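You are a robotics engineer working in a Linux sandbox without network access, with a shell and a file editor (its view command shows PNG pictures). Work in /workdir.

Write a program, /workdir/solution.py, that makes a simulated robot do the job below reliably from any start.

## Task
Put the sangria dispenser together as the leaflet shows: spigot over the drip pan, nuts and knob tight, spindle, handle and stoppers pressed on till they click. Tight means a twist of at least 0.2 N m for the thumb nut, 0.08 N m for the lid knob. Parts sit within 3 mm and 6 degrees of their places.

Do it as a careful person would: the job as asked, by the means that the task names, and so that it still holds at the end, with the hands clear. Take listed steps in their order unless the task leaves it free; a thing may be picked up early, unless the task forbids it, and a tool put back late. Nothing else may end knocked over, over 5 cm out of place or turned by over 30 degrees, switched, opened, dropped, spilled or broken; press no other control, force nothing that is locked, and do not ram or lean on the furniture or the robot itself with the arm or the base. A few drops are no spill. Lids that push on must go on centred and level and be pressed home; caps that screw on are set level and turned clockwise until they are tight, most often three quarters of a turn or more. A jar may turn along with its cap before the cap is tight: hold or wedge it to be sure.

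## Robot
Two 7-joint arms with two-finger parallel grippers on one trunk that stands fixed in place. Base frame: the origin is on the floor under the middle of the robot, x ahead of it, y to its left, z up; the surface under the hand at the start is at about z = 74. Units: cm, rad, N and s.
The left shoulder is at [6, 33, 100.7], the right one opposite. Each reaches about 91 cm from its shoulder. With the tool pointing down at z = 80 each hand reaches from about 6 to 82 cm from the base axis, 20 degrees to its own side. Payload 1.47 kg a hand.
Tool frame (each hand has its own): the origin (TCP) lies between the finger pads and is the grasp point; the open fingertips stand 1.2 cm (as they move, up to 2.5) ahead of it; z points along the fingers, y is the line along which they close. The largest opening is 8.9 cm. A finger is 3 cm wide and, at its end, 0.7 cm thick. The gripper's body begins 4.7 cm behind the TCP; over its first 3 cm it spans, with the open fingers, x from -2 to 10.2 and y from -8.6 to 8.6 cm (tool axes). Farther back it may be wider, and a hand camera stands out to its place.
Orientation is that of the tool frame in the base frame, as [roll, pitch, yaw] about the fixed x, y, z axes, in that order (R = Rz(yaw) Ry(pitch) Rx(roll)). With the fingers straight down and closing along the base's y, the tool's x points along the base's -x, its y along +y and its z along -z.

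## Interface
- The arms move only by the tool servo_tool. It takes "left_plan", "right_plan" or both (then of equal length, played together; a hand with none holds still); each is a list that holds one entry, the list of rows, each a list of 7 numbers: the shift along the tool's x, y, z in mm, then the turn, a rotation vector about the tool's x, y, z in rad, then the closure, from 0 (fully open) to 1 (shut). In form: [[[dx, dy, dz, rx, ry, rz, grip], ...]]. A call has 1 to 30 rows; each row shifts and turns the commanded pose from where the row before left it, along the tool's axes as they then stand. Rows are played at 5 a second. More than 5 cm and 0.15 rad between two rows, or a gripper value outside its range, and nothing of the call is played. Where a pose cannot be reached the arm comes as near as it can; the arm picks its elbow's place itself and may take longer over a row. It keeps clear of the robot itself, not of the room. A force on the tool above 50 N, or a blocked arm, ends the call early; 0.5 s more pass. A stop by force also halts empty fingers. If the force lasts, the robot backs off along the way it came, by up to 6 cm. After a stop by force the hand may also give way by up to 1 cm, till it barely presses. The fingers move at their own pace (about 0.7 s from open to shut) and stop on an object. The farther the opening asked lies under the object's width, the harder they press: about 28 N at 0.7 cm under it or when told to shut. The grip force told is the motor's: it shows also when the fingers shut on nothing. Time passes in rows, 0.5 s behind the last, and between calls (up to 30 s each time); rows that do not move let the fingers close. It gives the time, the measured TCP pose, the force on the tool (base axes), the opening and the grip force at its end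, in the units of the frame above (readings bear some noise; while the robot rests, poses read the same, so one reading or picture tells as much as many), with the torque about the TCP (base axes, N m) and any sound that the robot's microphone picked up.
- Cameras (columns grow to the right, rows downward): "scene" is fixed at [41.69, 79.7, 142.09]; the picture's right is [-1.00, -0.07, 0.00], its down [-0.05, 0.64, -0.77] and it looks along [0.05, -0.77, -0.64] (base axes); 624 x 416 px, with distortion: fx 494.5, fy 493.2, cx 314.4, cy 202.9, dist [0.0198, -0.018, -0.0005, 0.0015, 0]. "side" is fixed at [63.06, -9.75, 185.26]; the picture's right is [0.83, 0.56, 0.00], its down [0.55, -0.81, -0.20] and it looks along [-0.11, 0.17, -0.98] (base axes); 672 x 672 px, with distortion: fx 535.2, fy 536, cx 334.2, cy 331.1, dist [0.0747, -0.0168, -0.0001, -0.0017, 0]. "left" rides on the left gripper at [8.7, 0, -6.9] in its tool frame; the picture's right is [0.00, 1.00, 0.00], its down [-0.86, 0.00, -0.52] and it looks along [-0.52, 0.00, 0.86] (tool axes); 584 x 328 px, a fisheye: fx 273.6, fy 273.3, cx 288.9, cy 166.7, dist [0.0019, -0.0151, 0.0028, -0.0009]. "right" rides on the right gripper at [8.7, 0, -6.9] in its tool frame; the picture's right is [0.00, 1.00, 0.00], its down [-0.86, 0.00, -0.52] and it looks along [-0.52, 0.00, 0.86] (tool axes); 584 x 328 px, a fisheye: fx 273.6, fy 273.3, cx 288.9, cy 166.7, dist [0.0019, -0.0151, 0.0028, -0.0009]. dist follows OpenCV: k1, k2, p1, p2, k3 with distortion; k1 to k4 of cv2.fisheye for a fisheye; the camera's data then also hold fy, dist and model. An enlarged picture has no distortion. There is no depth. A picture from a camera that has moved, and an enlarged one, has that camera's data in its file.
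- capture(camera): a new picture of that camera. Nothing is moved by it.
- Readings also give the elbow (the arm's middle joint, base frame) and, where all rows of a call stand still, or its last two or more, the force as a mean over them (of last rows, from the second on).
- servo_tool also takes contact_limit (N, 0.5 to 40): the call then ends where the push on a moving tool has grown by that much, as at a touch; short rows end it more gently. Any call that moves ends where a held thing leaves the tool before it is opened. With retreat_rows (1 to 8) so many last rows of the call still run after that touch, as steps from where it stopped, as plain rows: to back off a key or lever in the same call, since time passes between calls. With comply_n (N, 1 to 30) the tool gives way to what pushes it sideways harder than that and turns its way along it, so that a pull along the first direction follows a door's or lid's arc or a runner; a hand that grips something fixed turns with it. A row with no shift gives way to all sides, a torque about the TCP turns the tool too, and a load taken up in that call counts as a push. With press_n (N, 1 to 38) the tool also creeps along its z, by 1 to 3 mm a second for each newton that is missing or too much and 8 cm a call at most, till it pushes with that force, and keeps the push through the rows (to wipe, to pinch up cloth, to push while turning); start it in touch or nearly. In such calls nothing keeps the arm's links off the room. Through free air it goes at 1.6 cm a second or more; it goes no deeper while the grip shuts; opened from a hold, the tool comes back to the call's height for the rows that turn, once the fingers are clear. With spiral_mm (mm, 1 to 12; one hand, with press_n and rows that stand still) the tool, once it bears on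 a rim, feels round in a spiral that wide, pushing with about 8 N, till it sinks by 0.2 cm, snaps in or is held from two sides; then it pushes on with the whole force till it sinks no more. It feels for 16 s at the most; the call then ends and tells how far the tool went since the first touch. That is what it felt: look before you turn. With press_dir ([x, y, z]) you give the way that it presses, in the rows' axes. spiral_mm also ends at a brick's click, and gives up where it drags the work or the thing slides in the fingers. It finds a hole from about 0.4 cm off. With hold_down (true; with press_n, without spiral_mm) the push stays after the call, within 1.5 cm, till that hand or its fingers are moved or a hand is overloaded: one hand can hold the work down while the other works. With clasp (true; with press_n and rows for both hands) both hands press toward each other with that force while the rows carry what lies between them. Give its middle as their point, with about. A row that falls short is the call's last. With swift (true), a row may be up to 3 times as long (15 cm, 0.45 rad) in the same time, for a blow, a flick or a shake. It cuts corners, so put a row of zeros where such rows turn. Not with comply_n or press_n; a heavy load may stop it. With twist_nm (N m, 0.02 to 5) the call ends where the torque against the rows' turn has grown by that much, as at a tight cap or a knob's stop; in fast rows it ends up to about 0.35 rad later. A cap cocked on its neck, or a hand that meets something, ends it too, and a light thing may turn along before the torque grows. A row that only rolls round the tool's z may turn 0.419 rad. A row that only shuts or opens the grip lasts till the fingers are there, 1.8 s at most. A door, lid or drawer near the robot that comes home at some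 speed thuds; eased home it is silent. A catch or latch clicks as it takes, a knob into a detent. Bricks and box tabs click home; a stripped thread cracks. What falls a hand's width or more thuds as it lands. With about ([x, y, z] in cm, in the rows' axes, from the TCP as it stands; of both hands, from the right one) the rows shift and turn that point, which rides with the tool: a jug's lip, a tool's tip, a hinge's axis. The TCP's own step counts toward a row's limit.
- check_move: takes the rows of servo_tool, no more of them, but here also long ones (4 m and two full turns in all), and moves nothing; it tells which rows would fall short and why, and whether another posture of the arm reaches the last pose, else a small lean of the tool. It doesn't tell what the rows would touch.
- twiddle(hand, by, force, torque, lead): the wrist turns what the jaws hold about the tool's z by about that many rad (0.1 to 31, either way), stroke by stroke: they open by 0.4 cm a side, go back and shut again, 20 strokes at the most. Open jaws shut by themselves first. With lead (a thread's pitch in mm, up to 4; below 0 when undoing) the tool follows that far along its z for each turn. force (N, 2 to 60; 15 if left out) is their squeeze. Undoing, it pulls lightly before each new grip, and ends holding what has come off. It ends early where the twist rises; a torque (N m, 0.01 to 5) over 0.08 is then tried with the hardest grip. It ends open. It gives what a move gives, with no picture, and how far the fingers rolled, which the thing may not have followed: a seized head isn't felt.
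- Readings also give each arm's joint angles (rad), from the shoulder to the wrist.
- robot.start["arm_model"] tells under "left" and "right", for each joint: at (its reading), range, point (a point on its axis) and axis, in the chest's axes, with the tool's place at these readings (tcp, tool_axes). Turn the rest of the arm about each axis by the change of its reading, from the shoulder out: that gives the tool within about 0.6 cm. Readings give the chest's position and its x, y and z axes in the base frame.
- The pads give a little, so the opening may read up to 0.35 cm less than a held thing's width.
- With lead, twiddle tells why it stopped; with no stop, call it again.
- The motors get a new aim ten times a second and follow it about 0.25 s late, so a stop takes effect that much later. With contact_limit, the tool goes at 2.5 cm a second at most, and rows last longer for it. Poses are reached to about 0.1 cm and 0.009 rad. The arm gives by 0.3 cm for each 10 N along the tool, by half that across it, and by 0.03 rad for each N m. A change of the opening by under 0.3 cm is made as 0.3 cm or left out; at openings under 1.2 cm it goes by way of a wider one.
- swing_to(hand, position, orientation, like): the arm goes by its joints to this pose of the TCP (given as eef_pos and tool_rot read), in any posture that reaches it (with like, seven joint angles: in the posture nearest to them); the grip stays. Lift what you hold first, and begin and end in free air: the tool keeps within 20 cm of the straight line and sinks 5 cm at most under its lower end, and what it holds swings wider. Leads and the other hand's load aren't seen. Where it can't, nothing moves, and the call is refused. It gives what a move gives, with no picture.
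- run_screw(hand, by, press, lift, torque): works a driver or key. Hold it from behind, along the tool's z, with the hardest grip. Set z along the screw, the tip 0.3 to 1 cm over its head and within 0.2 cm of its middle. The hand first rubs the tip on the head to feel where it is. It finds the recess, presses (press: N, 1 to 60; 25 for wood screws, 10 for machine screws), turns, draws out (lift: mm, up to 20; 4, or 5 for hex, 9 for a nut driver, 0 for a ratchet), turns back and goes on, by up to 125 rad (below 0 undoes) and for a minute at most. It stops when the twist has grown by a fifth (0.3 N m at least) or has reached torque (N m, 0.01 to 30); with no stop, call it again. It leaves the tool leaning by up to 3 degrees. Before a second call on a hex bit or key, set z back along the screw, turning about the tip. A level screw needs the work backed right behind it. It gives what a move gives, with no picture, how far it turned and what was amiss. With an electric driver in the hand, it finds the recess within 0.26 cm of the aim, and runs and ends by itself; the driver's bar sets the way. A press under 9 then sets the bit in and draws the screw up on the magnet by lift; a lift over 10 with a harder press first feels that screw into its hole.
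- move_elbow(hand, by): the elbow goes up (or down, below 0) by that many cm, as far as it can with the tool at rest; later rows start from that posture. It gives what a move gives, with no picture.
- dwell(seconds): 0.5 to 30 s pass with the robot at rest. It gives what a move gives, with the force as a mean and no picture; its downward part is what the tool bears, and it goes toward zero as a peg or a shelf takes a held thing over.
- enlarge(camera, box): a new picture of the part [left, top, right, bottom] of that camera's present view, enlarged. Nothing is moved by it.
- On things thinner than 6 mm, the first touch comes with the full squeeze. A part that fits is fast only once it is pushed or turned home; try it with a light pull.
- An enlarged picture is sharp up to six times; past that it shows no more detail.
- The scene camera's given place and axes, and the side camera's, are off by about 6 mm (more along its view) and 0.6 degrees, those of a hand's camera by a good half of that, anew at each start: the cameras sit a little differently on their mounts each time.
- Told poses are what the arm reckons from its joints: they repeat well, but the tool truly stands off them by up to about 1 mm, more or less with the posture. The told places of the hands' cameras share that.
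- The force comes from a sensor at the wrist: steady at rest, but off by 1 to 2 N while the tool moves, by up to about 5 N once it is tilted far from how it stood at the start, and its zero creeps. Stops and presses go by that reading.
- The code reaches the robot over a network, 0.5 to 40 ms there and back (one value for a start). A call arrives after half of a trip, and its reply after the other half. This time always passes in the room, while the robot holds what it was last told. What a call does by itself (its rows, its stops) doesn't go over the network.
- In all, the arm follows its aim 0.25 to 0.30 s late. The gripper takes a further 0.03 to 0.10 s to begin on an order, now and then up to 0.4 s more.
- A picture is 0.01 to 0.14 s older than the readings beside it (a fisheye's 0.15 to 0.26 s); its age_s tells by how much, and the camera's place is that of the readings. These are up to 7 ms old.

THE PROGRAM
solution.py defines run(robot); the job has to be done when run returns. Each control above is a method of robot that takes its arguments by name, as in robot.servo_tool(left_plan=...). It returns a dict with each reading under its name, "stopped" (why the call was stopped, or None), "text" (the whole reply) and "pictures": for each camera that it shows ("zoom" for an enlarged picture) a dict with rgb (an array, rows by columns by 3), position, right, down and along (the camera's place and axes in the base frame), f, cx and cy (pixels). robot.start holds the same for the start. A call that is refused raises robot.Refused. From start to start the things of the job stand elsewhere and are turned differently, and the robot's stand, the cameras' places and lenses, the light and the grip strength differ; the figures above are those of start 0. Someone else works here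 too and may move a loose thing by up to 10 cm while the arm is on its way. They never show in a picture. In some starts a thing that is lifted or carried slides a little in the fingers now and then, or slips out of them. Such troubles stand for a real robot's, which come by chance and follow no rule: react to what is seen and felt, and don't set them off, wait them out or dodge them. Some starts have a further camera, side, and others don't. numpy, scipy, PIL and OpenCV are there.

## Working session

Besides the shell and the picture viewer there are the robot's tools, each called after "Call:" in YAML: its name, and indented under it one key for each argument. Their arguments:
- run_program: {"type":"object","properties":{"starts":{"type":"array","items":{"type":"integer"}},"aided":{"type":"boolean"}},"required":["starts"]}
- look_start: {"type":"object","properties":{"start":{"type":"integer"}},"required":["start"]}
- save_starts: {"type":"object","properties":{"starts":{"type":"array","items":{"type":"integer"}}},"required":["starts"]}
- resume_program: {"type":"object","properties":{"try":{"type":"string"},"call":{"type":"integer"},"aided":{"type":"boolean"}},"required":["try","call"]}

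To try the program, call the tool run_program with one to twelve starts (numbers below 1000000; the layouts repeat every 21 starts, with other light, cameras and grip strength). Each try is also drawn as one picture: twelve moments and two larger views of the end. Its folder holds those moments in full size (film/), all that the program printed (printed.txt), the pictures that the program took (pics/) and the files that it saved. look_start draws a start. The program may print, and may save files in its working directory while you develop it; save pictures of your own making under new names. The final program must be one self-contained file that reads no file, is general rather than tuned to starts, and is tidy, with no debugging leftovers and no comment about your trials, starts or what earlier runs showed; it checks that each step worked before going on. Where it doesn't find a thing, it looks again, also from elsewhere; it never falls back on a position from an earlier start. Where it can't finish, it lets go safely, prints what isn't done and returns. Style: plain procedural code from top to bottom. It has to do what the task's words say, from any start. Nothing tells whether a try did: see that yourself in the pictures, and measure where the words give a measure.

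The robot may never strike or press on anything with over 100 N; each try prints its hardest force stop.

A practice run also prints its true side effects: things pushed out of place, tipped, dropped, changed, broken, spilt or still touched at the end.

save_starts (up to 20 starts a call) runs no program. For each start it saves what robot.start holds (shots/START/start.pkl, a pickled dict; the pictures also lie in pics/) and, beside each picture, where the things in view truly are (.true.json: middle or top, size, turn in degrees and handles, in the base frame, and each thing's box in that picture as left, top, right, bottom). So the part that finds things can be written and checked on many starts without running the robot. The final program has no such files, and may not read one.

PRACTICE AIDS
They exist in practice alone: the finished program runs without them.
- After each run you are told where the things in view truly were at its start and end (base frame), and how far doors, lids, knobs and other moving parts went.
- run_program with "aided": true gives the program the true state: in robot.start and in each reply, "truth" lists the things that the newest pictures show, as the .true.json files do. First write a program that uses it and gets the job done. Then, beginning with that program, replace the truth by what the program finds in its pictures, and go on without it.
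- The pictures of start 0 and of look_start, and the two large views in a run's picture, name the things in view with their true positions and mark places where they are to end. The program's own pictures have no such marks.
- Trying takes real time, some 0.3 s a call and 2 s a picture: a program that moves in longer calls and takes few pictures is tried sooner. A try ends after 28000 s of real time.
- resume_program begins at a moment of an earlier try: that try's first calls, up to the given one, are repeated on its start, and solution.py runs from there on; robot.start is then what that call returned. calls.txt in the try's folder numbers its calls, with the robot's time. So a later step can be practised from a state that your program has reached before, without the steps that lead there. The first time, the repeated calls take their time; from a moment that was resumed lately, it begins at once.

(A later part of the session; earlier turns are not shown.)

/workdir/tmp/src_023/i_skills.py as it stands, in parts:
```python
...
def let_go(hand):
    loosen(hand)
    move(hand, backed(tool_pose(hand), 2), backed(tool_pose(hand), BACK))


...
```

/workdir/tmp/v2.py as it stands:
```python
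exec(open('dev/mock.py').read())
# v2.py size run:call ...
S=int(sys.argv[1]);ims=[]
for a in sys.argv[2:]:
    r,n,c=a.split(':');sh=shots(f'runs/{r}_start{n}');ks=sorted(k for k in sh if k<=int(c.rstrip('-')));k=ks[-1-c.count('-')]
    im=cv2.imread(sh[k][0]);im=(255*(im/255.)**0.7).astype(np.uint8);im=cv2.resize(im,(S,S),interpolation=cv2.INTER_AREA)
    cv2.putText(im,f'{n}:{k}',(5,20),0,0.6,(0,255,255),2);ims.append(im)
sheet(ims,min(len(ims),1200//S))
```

```bash
cd /workdir
grep "confirm" runs/023_start3[1-9]/log.txt runs/021_start*/log.txt | awk -F: '{split($2,a," "); if (a[1]+0>135) print}' | grep -v "start33\|start25" | cut -c6-170; python tmp/v2.py 300 023:32:320- 023:32:320 023:32:324 023:32:332 023:35:431- 023:35:431 023:32:228 023:32:240
```

```text
023_start31/log.txt:333/194 confirm shelf [32.798 16.677] 2 [([32.8, 16.7], [0.0, -0.0], 0.77, 0.94), ([32.8, 16.7], [-0.0, 0.0], 0.55, 0.94)]
023_start31/log.txt:992/601 confirm pan [39.161 19.83 ] 2 [([37.1, 17.8], [0.0, 0.0], 0.68, 0.63), ([37.1, 17.8], [0.0, -0.0], 0.56, 0.63)]
023_start32/log.txt:141/67 confirm spindle [70.756 -8.546] 2 [([71.5, -9.8], [-0.6, 0.7], 0.31, 0.5), ([72.6, -7.8], [-0.8, -0.5], 0.22, 0.27)]
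023_start32/log.txt:554/320 confirm nut [ 45.823 -43.585] 2 [([45.8, -43.6], [0.0, -0.0], 0.53, 0.46), ([46.2, -44.1], [-0.8, 0.6], 0.22, 0.34)]
023_start34/log.txt:142/65 confirm jar [74.579 19.593] 2 [([74.2, 17.4], [0.0, 0.0], 0.47, 0.54), ([74.2, 17.4], [0.0, -0.0], 0.41, 0.47)]
023_start34/log.txt:158/72 confirm spindle [ 48.887 -37.51 ] 2 [([47.0, -38.6], [0.9, 0.4], 0.32, 0.59), ([47.4, -36.2], [0.7, -0.7], 0.22, 0.27)]
023_start34/log.txt:1055/660 confirm pan [71.147 34.765] 2 [([69.1, 32.7], [0.0, 0.0], 0.66, 0.65), ([69.1, 32.7], [-0.0, 0.0], 0.55, 0.64)]
023_start34/log.txt:1089/684 confirm grate [56.684 25.057] 2 [([56.7, 25.2], [-0.0, 0.0], 0.62, 0.63), ([57.8, 25.2], [-0.0, -0.0], 0.58, 0.58)]
023_start34/log.txt:1103/692 confirm pan [71.148 34.725] 2 [([69.1, 32.7], [-0.0, 0.0], 0.67, 0.66), ([69.1, 32.7], [-0.0, -0.0], 0.57, 0.66)]
023_start35/log.txt:136/64 confirm jar [70.142 10.351] 2 [([73.0, 10.3], [-0.0, -0.0], 0.45, 0.58)]
023_start35/log.txt:154/72 confirm spindle [76.154 -6.99 ] 2 [([75.4, -8.3], [0.5, 0.8], 0.32, 0.54), ([74.8, -7.4], [1.0, -0.1], 0.25, 0.3)]
023_start35/log.txt:715/431 confirm nut [ 61.674 -28.573] 2 [([61.7, -28.5], [-0.0, -0.0], 0.69, 0.65), ([61.5, -27.6], [0.3, -1.0], 0.24, 0.4)]
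023_start35/log.txt:856/523 confirm nut [ 69.297 -18.179] 2 [([69.0, -18.1], [0.0, -0.0], 0.55, 0.49), ([68.9, -17.1], [0.3, -1.0], 0.26, 0.42)]
023_start36/log.txt:524/299 confirm nut [ 66.699 -14.087] 2 [([66.6, -14.1], [0.0, -0.0], 0.67, 0.64), ([67.9, -12.9], [-0.9, -0.5], 0.2, 0.27)]
023_start36/log.txt:599/348 confirm nut [ 61.079 -27.16 ] 2 [([61.3, -26.9], [-0.0, -0.0], 0.51, 0.44), ([60.5, -27.7], [0.7, 0.7], 0.23, 0.32)]
023_start36/log.txt:671/394 confirm nut [ 54.322 -34.513] 2 []
023_start36/log.txt:702/419 confirm nut [ 77.785 -14.228] 2 [([77.2, -14.9], [0.0, 0.0], 0.64, 0.63), ([75.4, -14.4], [1.0, -0.3], 0.25, 0.36)]
023_start36/log.txt:782/472 confirm nut [ 61.699 -20.495] 2 [([61.7, -20.5], [0.0, -0.0], 0.62, 0.63), ([62.4, -19.1], [-0.4, -0.9], 0.24, 0.29)]
023_start37/log.txt:136/63 confirm spindle [39.682 -6.965] 2 [([41.3, -7.0], [-1.0, 0.1], 0.38, 0.57), ([37.9, -5.4], [0.8, -0.5], 0.24, 0.29)]
023_start37/log.txt:963/594 confirm pan [ 46.741 -22.672] 2 [([44.6, -24.8], [0.0, 0.0], 0.72, 0.7), ([44.7, -24.8], [0.0, 0.0], 0.55, 0.68)]
023_start38/log.txt:144/68 confirm spindle [66.899 21.169] 2 [([67.6, 21.6], [-0.4, -0.9], 0.21, 0.26), ([67.3, 22.2], [0.0, -1.0], 0.21, 0.23)]
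023_start38/log.txt:154/75 confirm spindle [66.959 20.714] 2 [([66.6, 19.0], [-0.0, 1.0], 0.19, 0.22), ([67.3, 20.8], [-0.8, 0.6], 0.17, 0.21)]
023_start38/log.txt:167/83 confirm spindle [74.872 -1.6  ] 2 [([76.2, -2.4], [-0.7, 0.7], 0.35, 0.57), ([76.9, 0.0], [-0.6, -0.7], 0.21, 0.27)]
023_start38/log.txt:880/531 confirm nut [43.801 22.086] 2 [([43.6, 22.1], [-0.0, 0.0], 0.66, 0.64), ([43.6, 20.8], [0.2, 1.0], 0.21, 0.29)]
023_start38/log.txt:1054/641 confirm pan [ 44.833 -12.524] 2 [([42.8, -14.4], [-0.0, -0.0], 0.69, 0.65), ([42.8, -14.4], [0.0, -0.0], 0.54, 0.65)]
023_start39/log.txt:968/600 confirm pan [ 43.506 -20.26 ] 2 [([41.4, -22.3], [-0.0, -0.0], 0.65, 0.63), ([41.4, -22.3], [-0.0, -0.0], 0.53, 0.63)]
021_start22/log.txt:145/71 confirm jar [74.009 29.541] 2 [([74.0, 29.5], [0.0, -0.0], 0.43, 0.48), ([75.1, 29.8], [0.0, 0.0], 0.23, 0.26)]
021_start22/log.txt:157/77 confirm spindle [39.092  0.694] 2 [([39.2, 0.3], [0.1, -1.0], 0.37, 0.58), ([38.7, -0.4], [1.0, 0.1], 0.2, 0.2), ([41.3, -0.3], [-1.0, -0.
021_start22/log.txt:1120/688 confirm spindle [ 46.865 -22.198] 2 [([46.9, -22.2], [-1.0, -0.2], 0.39, 0.61), ([45.7, -22.1], [0.0, -0.0], 0.26, 0.27), ([44.5, -20.1]
021_start23/log.txt:453/280 confirm nut [ 64.869 -30.214] 2 [([64.7, -30.1], [-0.0, -0.0], 0.63, 0.57), ([65.3, -31.1], [-0.5, 0.9], 0.21, 0.28), ([63.5, -30.2], [1.
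021_start23/log.txt:1082/692 confirm pan [63.569 31.252] 2 [([63.5, 31.1], [-0.0, -0.0], 0.52, 0.63), ([62.0, 32.4], [0.0, 0.0], 0.35, 0.47), ([64.4, 30.2], [0.0, 0.
021_start23/log.txt:1110/720 confirm pan [63.297 31.501] 2 [([63.3, 31.2], [-0.0, -0.0], 0.49, 0.55), ([64.1, 30.5], [0.0, 0.0], 0.34, 0.49), ([62.4, 32.1], [-0.0, 0
021_start24/log.txt:305/173 confirm leg [72.563 42.835] 2 [([72.5, 42.9], [0.0, -0.0], 0.6, 0.58), ([73.0, 39.6], [-0.1, 1.0], 0.14, 0.23), ([71.9, 50.2], [0.1, -1.0
021_start24/log.txt:538/327 confirm nut [ 49.233 -13.754] 2 [([49.3, -13.8], [0.0, -0.0], 0.58, 0.51), ([49.5, -15.0], [-0.4, 0.9], 0.2, 0.27), ([48.1, -13.2], [0.9,
021_start26/log.txt:144/68 confirm spindle [ 77.545 -16.94 ] 2 [([77.6, -16.8], [-1.0, 0.1], 0.33, 0.48), ([77.6, -14.8], [-0.4, -0.9], 0.22, 0.29), ([77.1, -17.3], 
021_start26/log.txt:1126/675 confirm grate [ 47.517 -30.529] 2 [([47.5, -30.8], [-0.0, -0.0], 0.65, 0.65), ([47.5, -29.7], [0.0, -0.0], 0.6, 0.61), ([47.6, -33.0], [
021_start26/log.txt:1160/696 confirm grate [ 51.318 -27.198] 2 [([51.3, -27.2], [0.0, -0.0], 0.6, 0.61), ([52.3, -27.6], [-0.0, 0.0], 0.51, 0.59), ([49.2, -26.4], [-
021_start26/log.txt:1346/834 confirm pan [ 35.779 -35.757] 2 [([35.7, -35.8], [-0.0, -0.0], 0.53, 0.6), ([36.4, -35.6], [-0.0, 0.0], 0.43, 0.5), ([34.4, -36.1], [-0.
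021_start27/log.txt:136/68 confirm spindle [38.988 -2.965] 2 [([39.0, -3.0], [0.1, 1.0], 0.38, 0.63), ([38.7, -0.7], [0.9, -0.3], 0.21, 0.25), ([41.2, -1.7], [-0.9, 
021_start27/log.txt:377/231 confirm nut [ 65.517 -28.243] 2 [([65.5, -28.2], [0.0, -0.0], 0.62, 0.57), ([66.1, -29.0], [-0.5, 0.9], 0.25, 0.37), ([66.7, -28.2], [-1.
021_start27/log.txt:1506/926 confirm lid [ 77.663 -13.908] 2 [([77.7, -13.9], [0.0, 0.0], 0.73, 0.73)]
021_start29/log.txt:144/78 confirm handle [ 44.556 -39.835] 2 [([45.3, -43.0], [-0.2, 1.0], 0.41, 0.62), ([43.9, -38.6], [0.4, -0.9], 0.29, 0.37), ([45.6, -44.0], [-
021_start29/log.txt:159/85 confirm jar [69.85  16.835] 2 [([69.8, 16.8], [-0.0, -0.0], 0.46, 0.55)]
021_start29/log.txt:171/91 confirm spindle [ 60.783 -28.088] 2 [([60.9, -28.1], [-1.0, 0.1], 0.27, 0.38), ([59.8, -26.7], [-0.2, -0.9], 0.25, 0.31), ([58.1, -29.5], 
021_start30/log.txt:655/404 confirm nut [ 39.692 -15.888] 2 [([39.6, -15.8], [0.0, 0.0], 0.61, 0.55), ([40.0, -17.1], [-0.4, 0.9], 0.23, 0.3), ([38.2, -16.0], [1.0, 
```

View /workdir/tmp/a.png

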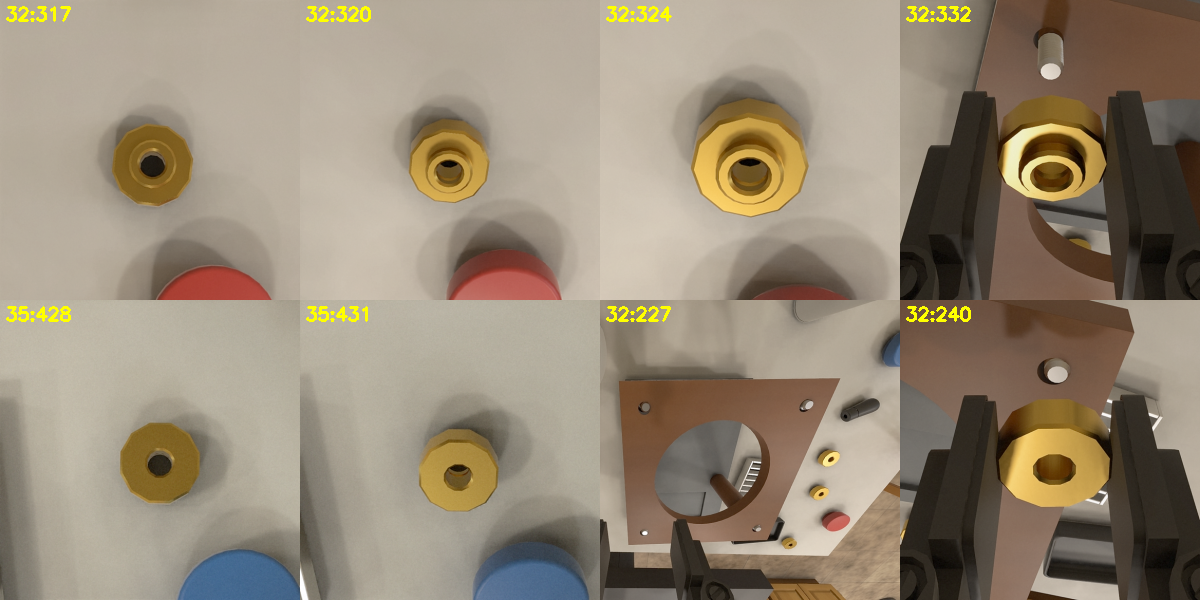

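```bash
cd /workdir && wc -l src/*.py && ls dev tmp | head -150
```

```text
   82 src/a_head.py
   71 src/b_kin.py
  149 src/c_parts.py
  306 src/d_vision.py
   83 src/e_hand.py
  255 src/f_move.py
  120 src/g_survey.py
  237 src/h_plan.py
  385 src/i_skills.py
  176 src/y_steps.py
  135 src/z_run.py
 1999 total
dev:
c1.py
c2.py
devhead.py
e1.py
e2.py
e3.py
e4.py
e5.py
e6.py
e7.py
ed.py
g1.py
leaf.py
lib0.py
lib1.py
m1.py
m2.py
m3.py
mock.py
o1.py
off.py
v1.py
vis0.py

tmp:
a.png
a1.py
b.png
cal0.npy
j1.py
k1.py
k2.py
leaf.png
lg.sh
m1.py
m2.py
mon.sh
mon.txt
o1
o1.txt
o2
o2.txt
p.sh
p1.py
p2.py
p3.py
p4.py
p5.py
p6.py
pa.txt
pb.txt
r1.py
r2.py
run.py
s1.py
s2.py
s3.py
s4.py
src_021
src_023
t1.py
t10.py
t11.py
t12.py
t13.py
t14.py
t15.py
t16.py
t2.py
t3.py
t4.py
t5.py
t6.py
t7.py
t8.py
t9.py
top.txt
v1.py
v2.py
v3.py
```

```bash
cd /workdir && cat src/a_head.py src/b_kin.py src/c_parts.py
```

```text
"""Assembles the sangria dispenser in the order of its leaflet.

Lengths are in cm and poses are 4 x 4 matrices in the base frame. The parts are found by fitting
their edges to the hand cameras' pictures, and every move is planned against a model of the table.
"""
import cv2
import numpy as np
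from scipy import ndimage
from scipy.sparse.csgraph import dijkstra
from scipy.spatial.distance import cdist
from scipy.spatial.transform import Rotation

HANDS = ("left", "right")
TABLE = 74.0
UP = np.array([0.0, 0.0, 1.0])
OPEN = 8.87
STRETCHED = 0.5  # the elbow joint, where the arm is all but straight

state = {}


class Trouble(Exception):
    """Something did not go as planned."""


# ---------------------------------------------------------------- poses

def unit(v):
    return v / np.maximum(np.linalg.norm(v, axis=-1, keepdims=True), 1e-9)


def frame(position=(0, 0, 0), turn=(0, 0, 0)):
    """The pose at a position, turned by a rotation vector."""
    pose = np.eye(4)
    pose[:3, :3] = cv2.Rodrigues(np.array(turn, float))[0]
    pose[:3, 3] = position
    return pose


def spin(angle):
    return frame(turn=(0, 0, angle))


def shifted(pose, by):
    pose = np.array(pose)
    pose[..., :3, 3] += by
    return pose


def backed(tools, by):
    return tools @ frame((0, 0, -by))


def inverse(pose):
    return np.linalg.inv(pose)


def apply(pose, points):
    return np.asarray(points, float) @ np.swapaxes(pose[..., :3, :3], -1, -2) + (
        pose[..., None, :3, 3] if np.ndim(points) > 1 else pose[..., :3, 3])


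def rotvec(pose):
    return Rotation.from_matrix(pose[..., :3, :3]).as_rotvec()


def wrap(angle):
    return (angle + np.pi) % (2 * np.pi) - np.pi


def yaw_of(pose):
    return np.arctan2(pose[1, 0] - pose[0, 1], pose[0, 0] + pose[1, 1])


def level(pose):
    """The same pose, set exactly upright."""
    return shifted(spin(yaw_of(pose)), pose[:3, 3])


def pointing(heading, lean):
    """A tool that points down, its camera toward the heading, the fingers leaning that way."""
    return spin(heading) @ frame(turn=(0, -lean, 0)) @ np.diag([1.0, -1.0, -1.0, 1.0])


# ---------------------------------------------------------------- the arms

def read_arms(start):
    """Keeps each arm's joints as twists in the base frame, and its camera's lens."""
    chest = frame(start["chest position"])
    chest[:3, :3] = np.array(start["chest axes"]).T
    for hand in HANDS:
        model = start["arm_model"][hand]
        axes = unit(np.array(model["axis"]) @ chest[:3, :3].T)
        points = apply(chest, model["point"])
        twists = np.zeros((7, 4, 4))
        twists[:, :3, :3] = np.cross(np.eye(3), axes[:, None])
        twists[:, :3, 3] = np.cross(points, axes)
        tool = frame(model["tcp"])
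        tool[:3, :3] = Rotation.from_matrix(np.array(model["tool_axes"]).T).as_matrix()
        state[hand] = dict(at=np.array(model["at"]), range=np.array(model["range"]), axes=axes, points=points,
                           twists=twists, tool=chest @ tool, grip=0.0, held=None, mount=np.zeros(6),
                           lens=start["pictures"][hand])


def links(hand, joints):
    """How each link has moved from the model's posture, and the tool's pose."""
    arm = state[hand]
    turn = (np.asarray(joints) - arm["at"])[..., None, None]
    moved = np.eye(4) + np.sin(turn) * arm["twists"] + (1 - np.cos(turn)) * (arm["twists"] @ arm["twists"])
    for i in range(1, 7):
        moved[..., i, :, :] = moved[..., i - 1, :, :] @ moved[..., i, :, :]
    return moved, moved[..., 6, :, :] @ arm["tool"]


def solve(hand, poses, seed=None):
    """Elbow-up joint angles for many tool poses, and each posture's room to its limits (rad)."""
    arm = state[hand]
    poses = np.reshape(poses, (-1, 4, 4))
    joints = np.tile([0.0, 0.2, 0.0, 1.7, 0.0, 1.2, 0.0] if seed is None else np.zeros(7), (len(poses), 1))
    if seed is None:
        aim = poses[:, :3, 3] - 20 * poses[:, :3, 2] - arm["points"][0]
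        joints[:, 0] = np.arctan2(aim[:, 1], aim[:, 0]) * np.sign(arm["axes"][0, 2])
        moved, tool = links(hand, joints)
        roll = np.swapaxes(tool[:, :3, :3], 1, 2) @ poses[:, :3, :3]
        joints[:, 6] = np.arctan2(roll[:, 1, 0] - roll[:, 0, 1], roll[:, 0, 0] + roll[:, 1, 1]) * roll_sign(hand)
    else:
        joints += seed
    free = np.array([1, 1, 0, 1, 1, 1, 1])
    busy = np.arange(len(poses))
    for _ in range(25):
        moved, tool = links(hand, joints[busy])
        miss = np.hstack([(poses[busy, :3, 3] - tool[:, :3, 3]) / 30,
                          rotvec(poses[busy] @ np.swapaxes(tool * [1, 1, 1, 0], 1, 2))])
        off = np.abs(miss).max(1) > 1e-3
        busy, moved, tool, miss = busy[off], moved[off], tool[off], miss[off]
        if not len(busy):
            break
        axes = np.einsum("njab,jb->nja", moved[..., :3, :3], arm["axes"])
        points = np.einsum("njab,jb->nja", moved[..., :3, :3], arm["points"]) + moved[..., :3, 3]
        slope = np.concatenate([np.cross(axes, tool[:, None, :3, 3] - points) / 30, axes], 2) * free[:, None]
        step = (slope @ np.linalg.solve(np.swapaxes(slope, 1, 2) @ slope + 1e-3 * np.eye(6), miss[..., None]))[..., 0]
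        joints[busy] += step / np.maximum(1, np.abs(step).max(1, keepdims=True) / 0.5)
        joints[:, 3] = np.maximum(joints[:, 3], STRETCHED)
    if seed is None:
        joints[:, 6] = wrap(joints[:, 6])
    room = np.minimum(joints - arm["range"][:, 0], arm["range"][:, 1] - joints).min(1)
    room = np.minimum(room, np.minimum(joints[:, 3] - STRETCHED, joints[:, 5]))
    room[busy] = -1
    return joints, room


def roll_sign(hand):
    return np.sign(state[hand]["axes"][6] @ state[hand]["tool"][:3, 2])


# ---------------------------------------------------------------- the parts' shapes

def disc(low, high, radius, hole=0.0, x=0.0, y=0.0, flare=0.0):
    """An upright cylinder, with a hole along its axis or widening upward by flare."""
    return [x, y, low, high, radius, radius, radius, hole, flare]


def slab(low, high, half_x, half_y, corner=0.0, hole=0.0, x=0.0, y=0.0):
    return [x, y, low, high, half_x, half_y, corner, hole, 0.0]


def lying(length, height, slope=0.0):
    """The rest of a part on its side: its origin at a height, its axis rising by slope."""
    return frame((-length / 2, 0, height), (0, np.pi / 2 - slope, 0))


def inverted(height):
    return frame((0, 0, height), (0, np.pi, 0))


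STANDING = np.eye(4)
CORNERS = [(6.6, 6.6), (6.6, -6.6), (-6.6, 6.6), (-6.6, -6.6)]
STAND_X = -3.75
SPIGOT_X = 10.5

# Each kind has its origin at the middle of its underside. solids are opaque and show their edges,
# marks only show their top edges, and bulk is only kept clear of. fold is its symmetry about z
# (0: round), and rests are the ways it may lie on the table, the usual one first.
KINDS = {
    "table": dict(solids=[], marks=[slab(-0.2, 0, 32.3, 41.4)], colour="pale", fold=2, sway=0.15),
    "leaflet": dict(solids=[slab(-0.3, 0, 14.85, 21, x=14.85)], bulk=[slab(-12, 0, 15.5, 21.3, x=14.3)],
                    marks=[slab(0, 0, 4.3, 4, x=x, y=y) for x in (4.9, 13.5, 22.1) for y in (-16, -8, 0, 8, 16)],
                    colour=None, fold=1, sway=0.04, rests=[frame((0, 0, 0.75), (0, -1.178, 0))]),
    "base": dict(solids=[slab(0, 1.8, 12.25, 8.5)] + [disc(1.8, 14.2, 0.4, x=STAND_X + x, y=y) for x, y in CORNERS],
                 marks=[slab(0, 1.8, 2.9, 5.12, x=8.05)], colour="grey", fold=1),
    "shelf": dict(solids=[slab(0, 1.4, 8.5, 8.5, hole=5.6)],
                  marks=[disc(0, 1.4, 0.47, x=x, y=y) for x, y in CORNERS], colour="wood", fold=4),
    "lid": dict(solids=[disc(0, 0.8, 5.5), disc(0.8, 1.8, 6.33), disc(1.8, 2.95, 0.4)], colour="wood", fold=0),
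    "basket": dict(solids=[disc(0, 12.2, 2.2, 1.9)], colour="red", fold=0, rests=[STANDING, lying(12.2, 2.2)]),
    "leg": dict(solids=[disc(0, 9.5, 1.3, 0.52)], colour="wood", fold=0, rests=[STANDING, lying(9.5, 1.3)]),
    "blue stopper": dict(solids=[disc(0, 0.8, 1.77), disc(0.8, 1.88, 2.2)], colour="blue", fold=0,
                         rests=[STANDING, inverted(2.0), lying(2, 1.8, 0.3)]),
    "red stopper": dict(solids=[disc(0, 0.8, 1.77), disc(0.8, 1.88, 2.2)], colour="red", fold=0,
                        rests=[STANDING, inverted(2.0), lying(2, 1.8, 0.3)]),
    "ice tube": dict(solids=[disc(0, 12.2, 2.2, 1.9)], colour="steel", fold=0, rests=[STANDING, lying(12.2, 2.2)]),
    "pan": dict(solids=[slab(0, 1.6, 2.8, 5.0, 0.6)], marks=[slab(0, 1.6, 2.55, 4.75, 0.35)], colour="black", fold=2),
    "nut": dict(solids=[disc(0, 0.42, 0.8, 0.41), disc(0.42, 1.34, 1.38, 0.44)], colour="brass", fold=0,
                rests=[STANDING, lying(1.4, 1.38)]),
    "knob": dict(solids=[disc(0, 1.85, 1.07), disc(1.85, 2.85, 1.58)], colour="black", fold=0,
                 rests=[STANDING, inverted(3.0), lying(3, 1.03, 0.28)]),
    "grate": dict(solids=[slab(0, 1.6, 2.4, 4.6)],
                  marks=[slab(0, 1.6, 2.2, 0.46, y=1.125 * (i - 3.5)) for i in range(8)], colour="steel", fold=2),
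    "handle": dict(solids=[disc(0, 1.03, 0.88), disc(1.03, 3.65, 0.9, flare=0.16)], colour="black", fold=0,
                   rests=[lying(3.65, 0.88, 0.05), STANDING]),
    "jar": dict(solids=[disc(2.4, 4.4, 1.4, 0.92, x=SPIGOT_X)],
                marks=[disc(0, 16, 6.2), disc(0, 16, 5.7), disc(0, 0.8, 6.2), slab(0, 3.4, 1.2, 0.8, x=8.0)]
                + [disc(0, 2.05, r, y=y) for r in (2.3, 2.55) for y in (-2.75, 2.75)],
                bulk=[disc(0.8, 16, 6.2, 5.7), disc(0, 2.05, 5.5), slab(2.2, 4.6, 1.5, 1.0, x=7.6),
                      disc(0.8, 2.4, 0.7, x=SPIGOT_X)], colour=None, fold=1),
    "spindle": dict(solids=[disc(0, 1.8, 0.8), disc(1.8, 2.63, 1.2), disc(2.63, 3.6, 0.24)], colour="steel", fold=0,
                    rests=[lying(3.6, 0.72, 0.25), STANDING]),
}


def outline(shape, radius=None):
    """The corners of a shape's section, counterclockwise; with radius, those of its hole."""
    x, y, _, _, half_x, half_y, corner = shape[:7]
    if radius:
        half_x = half_y = corner = radius
    angle = (np.linspace(0, 1, 13) + np.arange(4)[:, None]) * np.pi / 2
    middles = np.array([[1, 1], [-1, 1], [-1, -1], [1, -1]]) * [half_x - corner, half_y - corner] + [x, y]
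    return (middles[:, None] + corner * np.stack([np.cos(angle), np.sin(angle)], -1)).reshape(-1, 2)


def at_height(points, z):
    return np.column_stack([points, np.full(len(points), z)])


def along(corners, spacing):
    """Evenly spaced points on a line through corners, and its direction at each."""
    steps = np.diff(corners, axis=0)
    run = np.r_[0, np.cumsum(np.linalg.norm(steps, axis=1))]
    count = max(2, int(run[-1] / spacing))
    marks = (np.arange(count) + 0.5) / count * run[-1]
    index = np.searchsorted(run, marks) - 1
    return corners[index] + unit(steps[index]) * (marks - run[index])[:, None], unit(steps[index])


def rims(shape):
    """The lower and the upper outline of a solid."""
    return at_height(outline(shape), shape[2]), at_height(outline(shape, shape[8] and shape[4] + shape[8]), shape[3])


def edges(kind, eye, spacing):
    """Points on the edges that a part may show to an eye, and their directions, in its own frame."""
    loops = [rims(shape)[1] for shape in KINDS[kind].get("marks", [])]
    lines = []
    for shape in KINDS[kind]["solids"]:
        low, high = rims(shape)
        loops += [low, high] + ([at_height(outline(shape, shape[7]), shape[3])] if shape[7] else [])
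        bearing = np.angle((low[:, :2] - eye[:2]) @ [1, 1j] / ((shape[:2] - eye[:2]) @ [1, 1j] + 1e-9))
        if np.ptp(bearing) < 2.5:
            lines += [np.array([low[i], high[i]]) for i in (bearing.argmin(), bearing.argmax())]
    pieces = [along(line, spacing) for line in lines + [np.vstack([loop, loop[:1]]) for loop in loops]]
    return np.vstack([p[0] for p in pieces]), np.vstack([p[1] for p in pieces])


def new_part(kind, pose):
    return dict(kind=kind, pose=pose, on=None, at=np.eye(4), lost=False, judged=False)


def solids_of(parts, keys=("solids", "bulk")):
    """The shapes of some parts, each with the pose that it stands in."""
    return [(part["pose"], shape) for part in parts for key in keys for shape in KINDS[part["kind"]].get(key, [])]


def extent(part):
    """The middle of a part and the radius of a ball around it."""
    shapes = solids_of([part]) or solids_of([part], ["marks"])
    points = apply(part["pose"], np.vstack([rim for _, shape in shapes for rim in rims(shape)]))
    middle = (points.min(0) + points.max(0)) / 2
    return middle, np.linalg.norm(points - middle, axis=1).max()


def distance(points, solids, within=5.0):
    """How far each point is from the nearest solid (below 0: inside it), up to within."""
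    flat = np.reshape(points, (-1, 3))
    nearest = np.full(len(flat), within)
    bounds = flat.min(0, initial=1e9), flat.max(0, initial=-1e9)
    for pose, (x, y, low, high, half_x, half_y, corner, hole, flare) in solids:
        middle = pose[:3] @ [x, y, (low + high) / 2, 1]
        size = np.abs(pose[:3, :3]) @ [half_x, half_y, (high - low) / 2] + within
        if (middle + size < bounds[0]).any() or (middle - size > bounds[1]).any():
            continue
        local = (flat - middle) @ pose[:3, :3]
        near = np.flatnonzero((np.abs(local) < np.array([half_x, half_y, (high - low) / 2]) + within).all(1))
        u, v, w = local[near].T
        a, b = np.abs(u) - half_x + corner, np.abs(v) - half_y + corner
        side = np.hypot(np.maximum(a, 0), np.maximum(b, 0)) + np.minimum(np.maximum(a, b), 0) - corner
        if flare:
            side -= flare * np.clip(0.5 + w / (high - low), 0, 1)
        w = np.abs(w) - (high - low) / 2
        if hole:
            side = np.maximum(side, hole - np.hypot(u, v))
        gap = np.hypot(np.maximum(side, 0), np.maximum(w, 0)) + np.minimum(np.maximum(side, w), 0)
        nearest[near] = np.minimum(nearest[near], gap)
    return nearest.reshape(np.shape(points)[:-1])
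```

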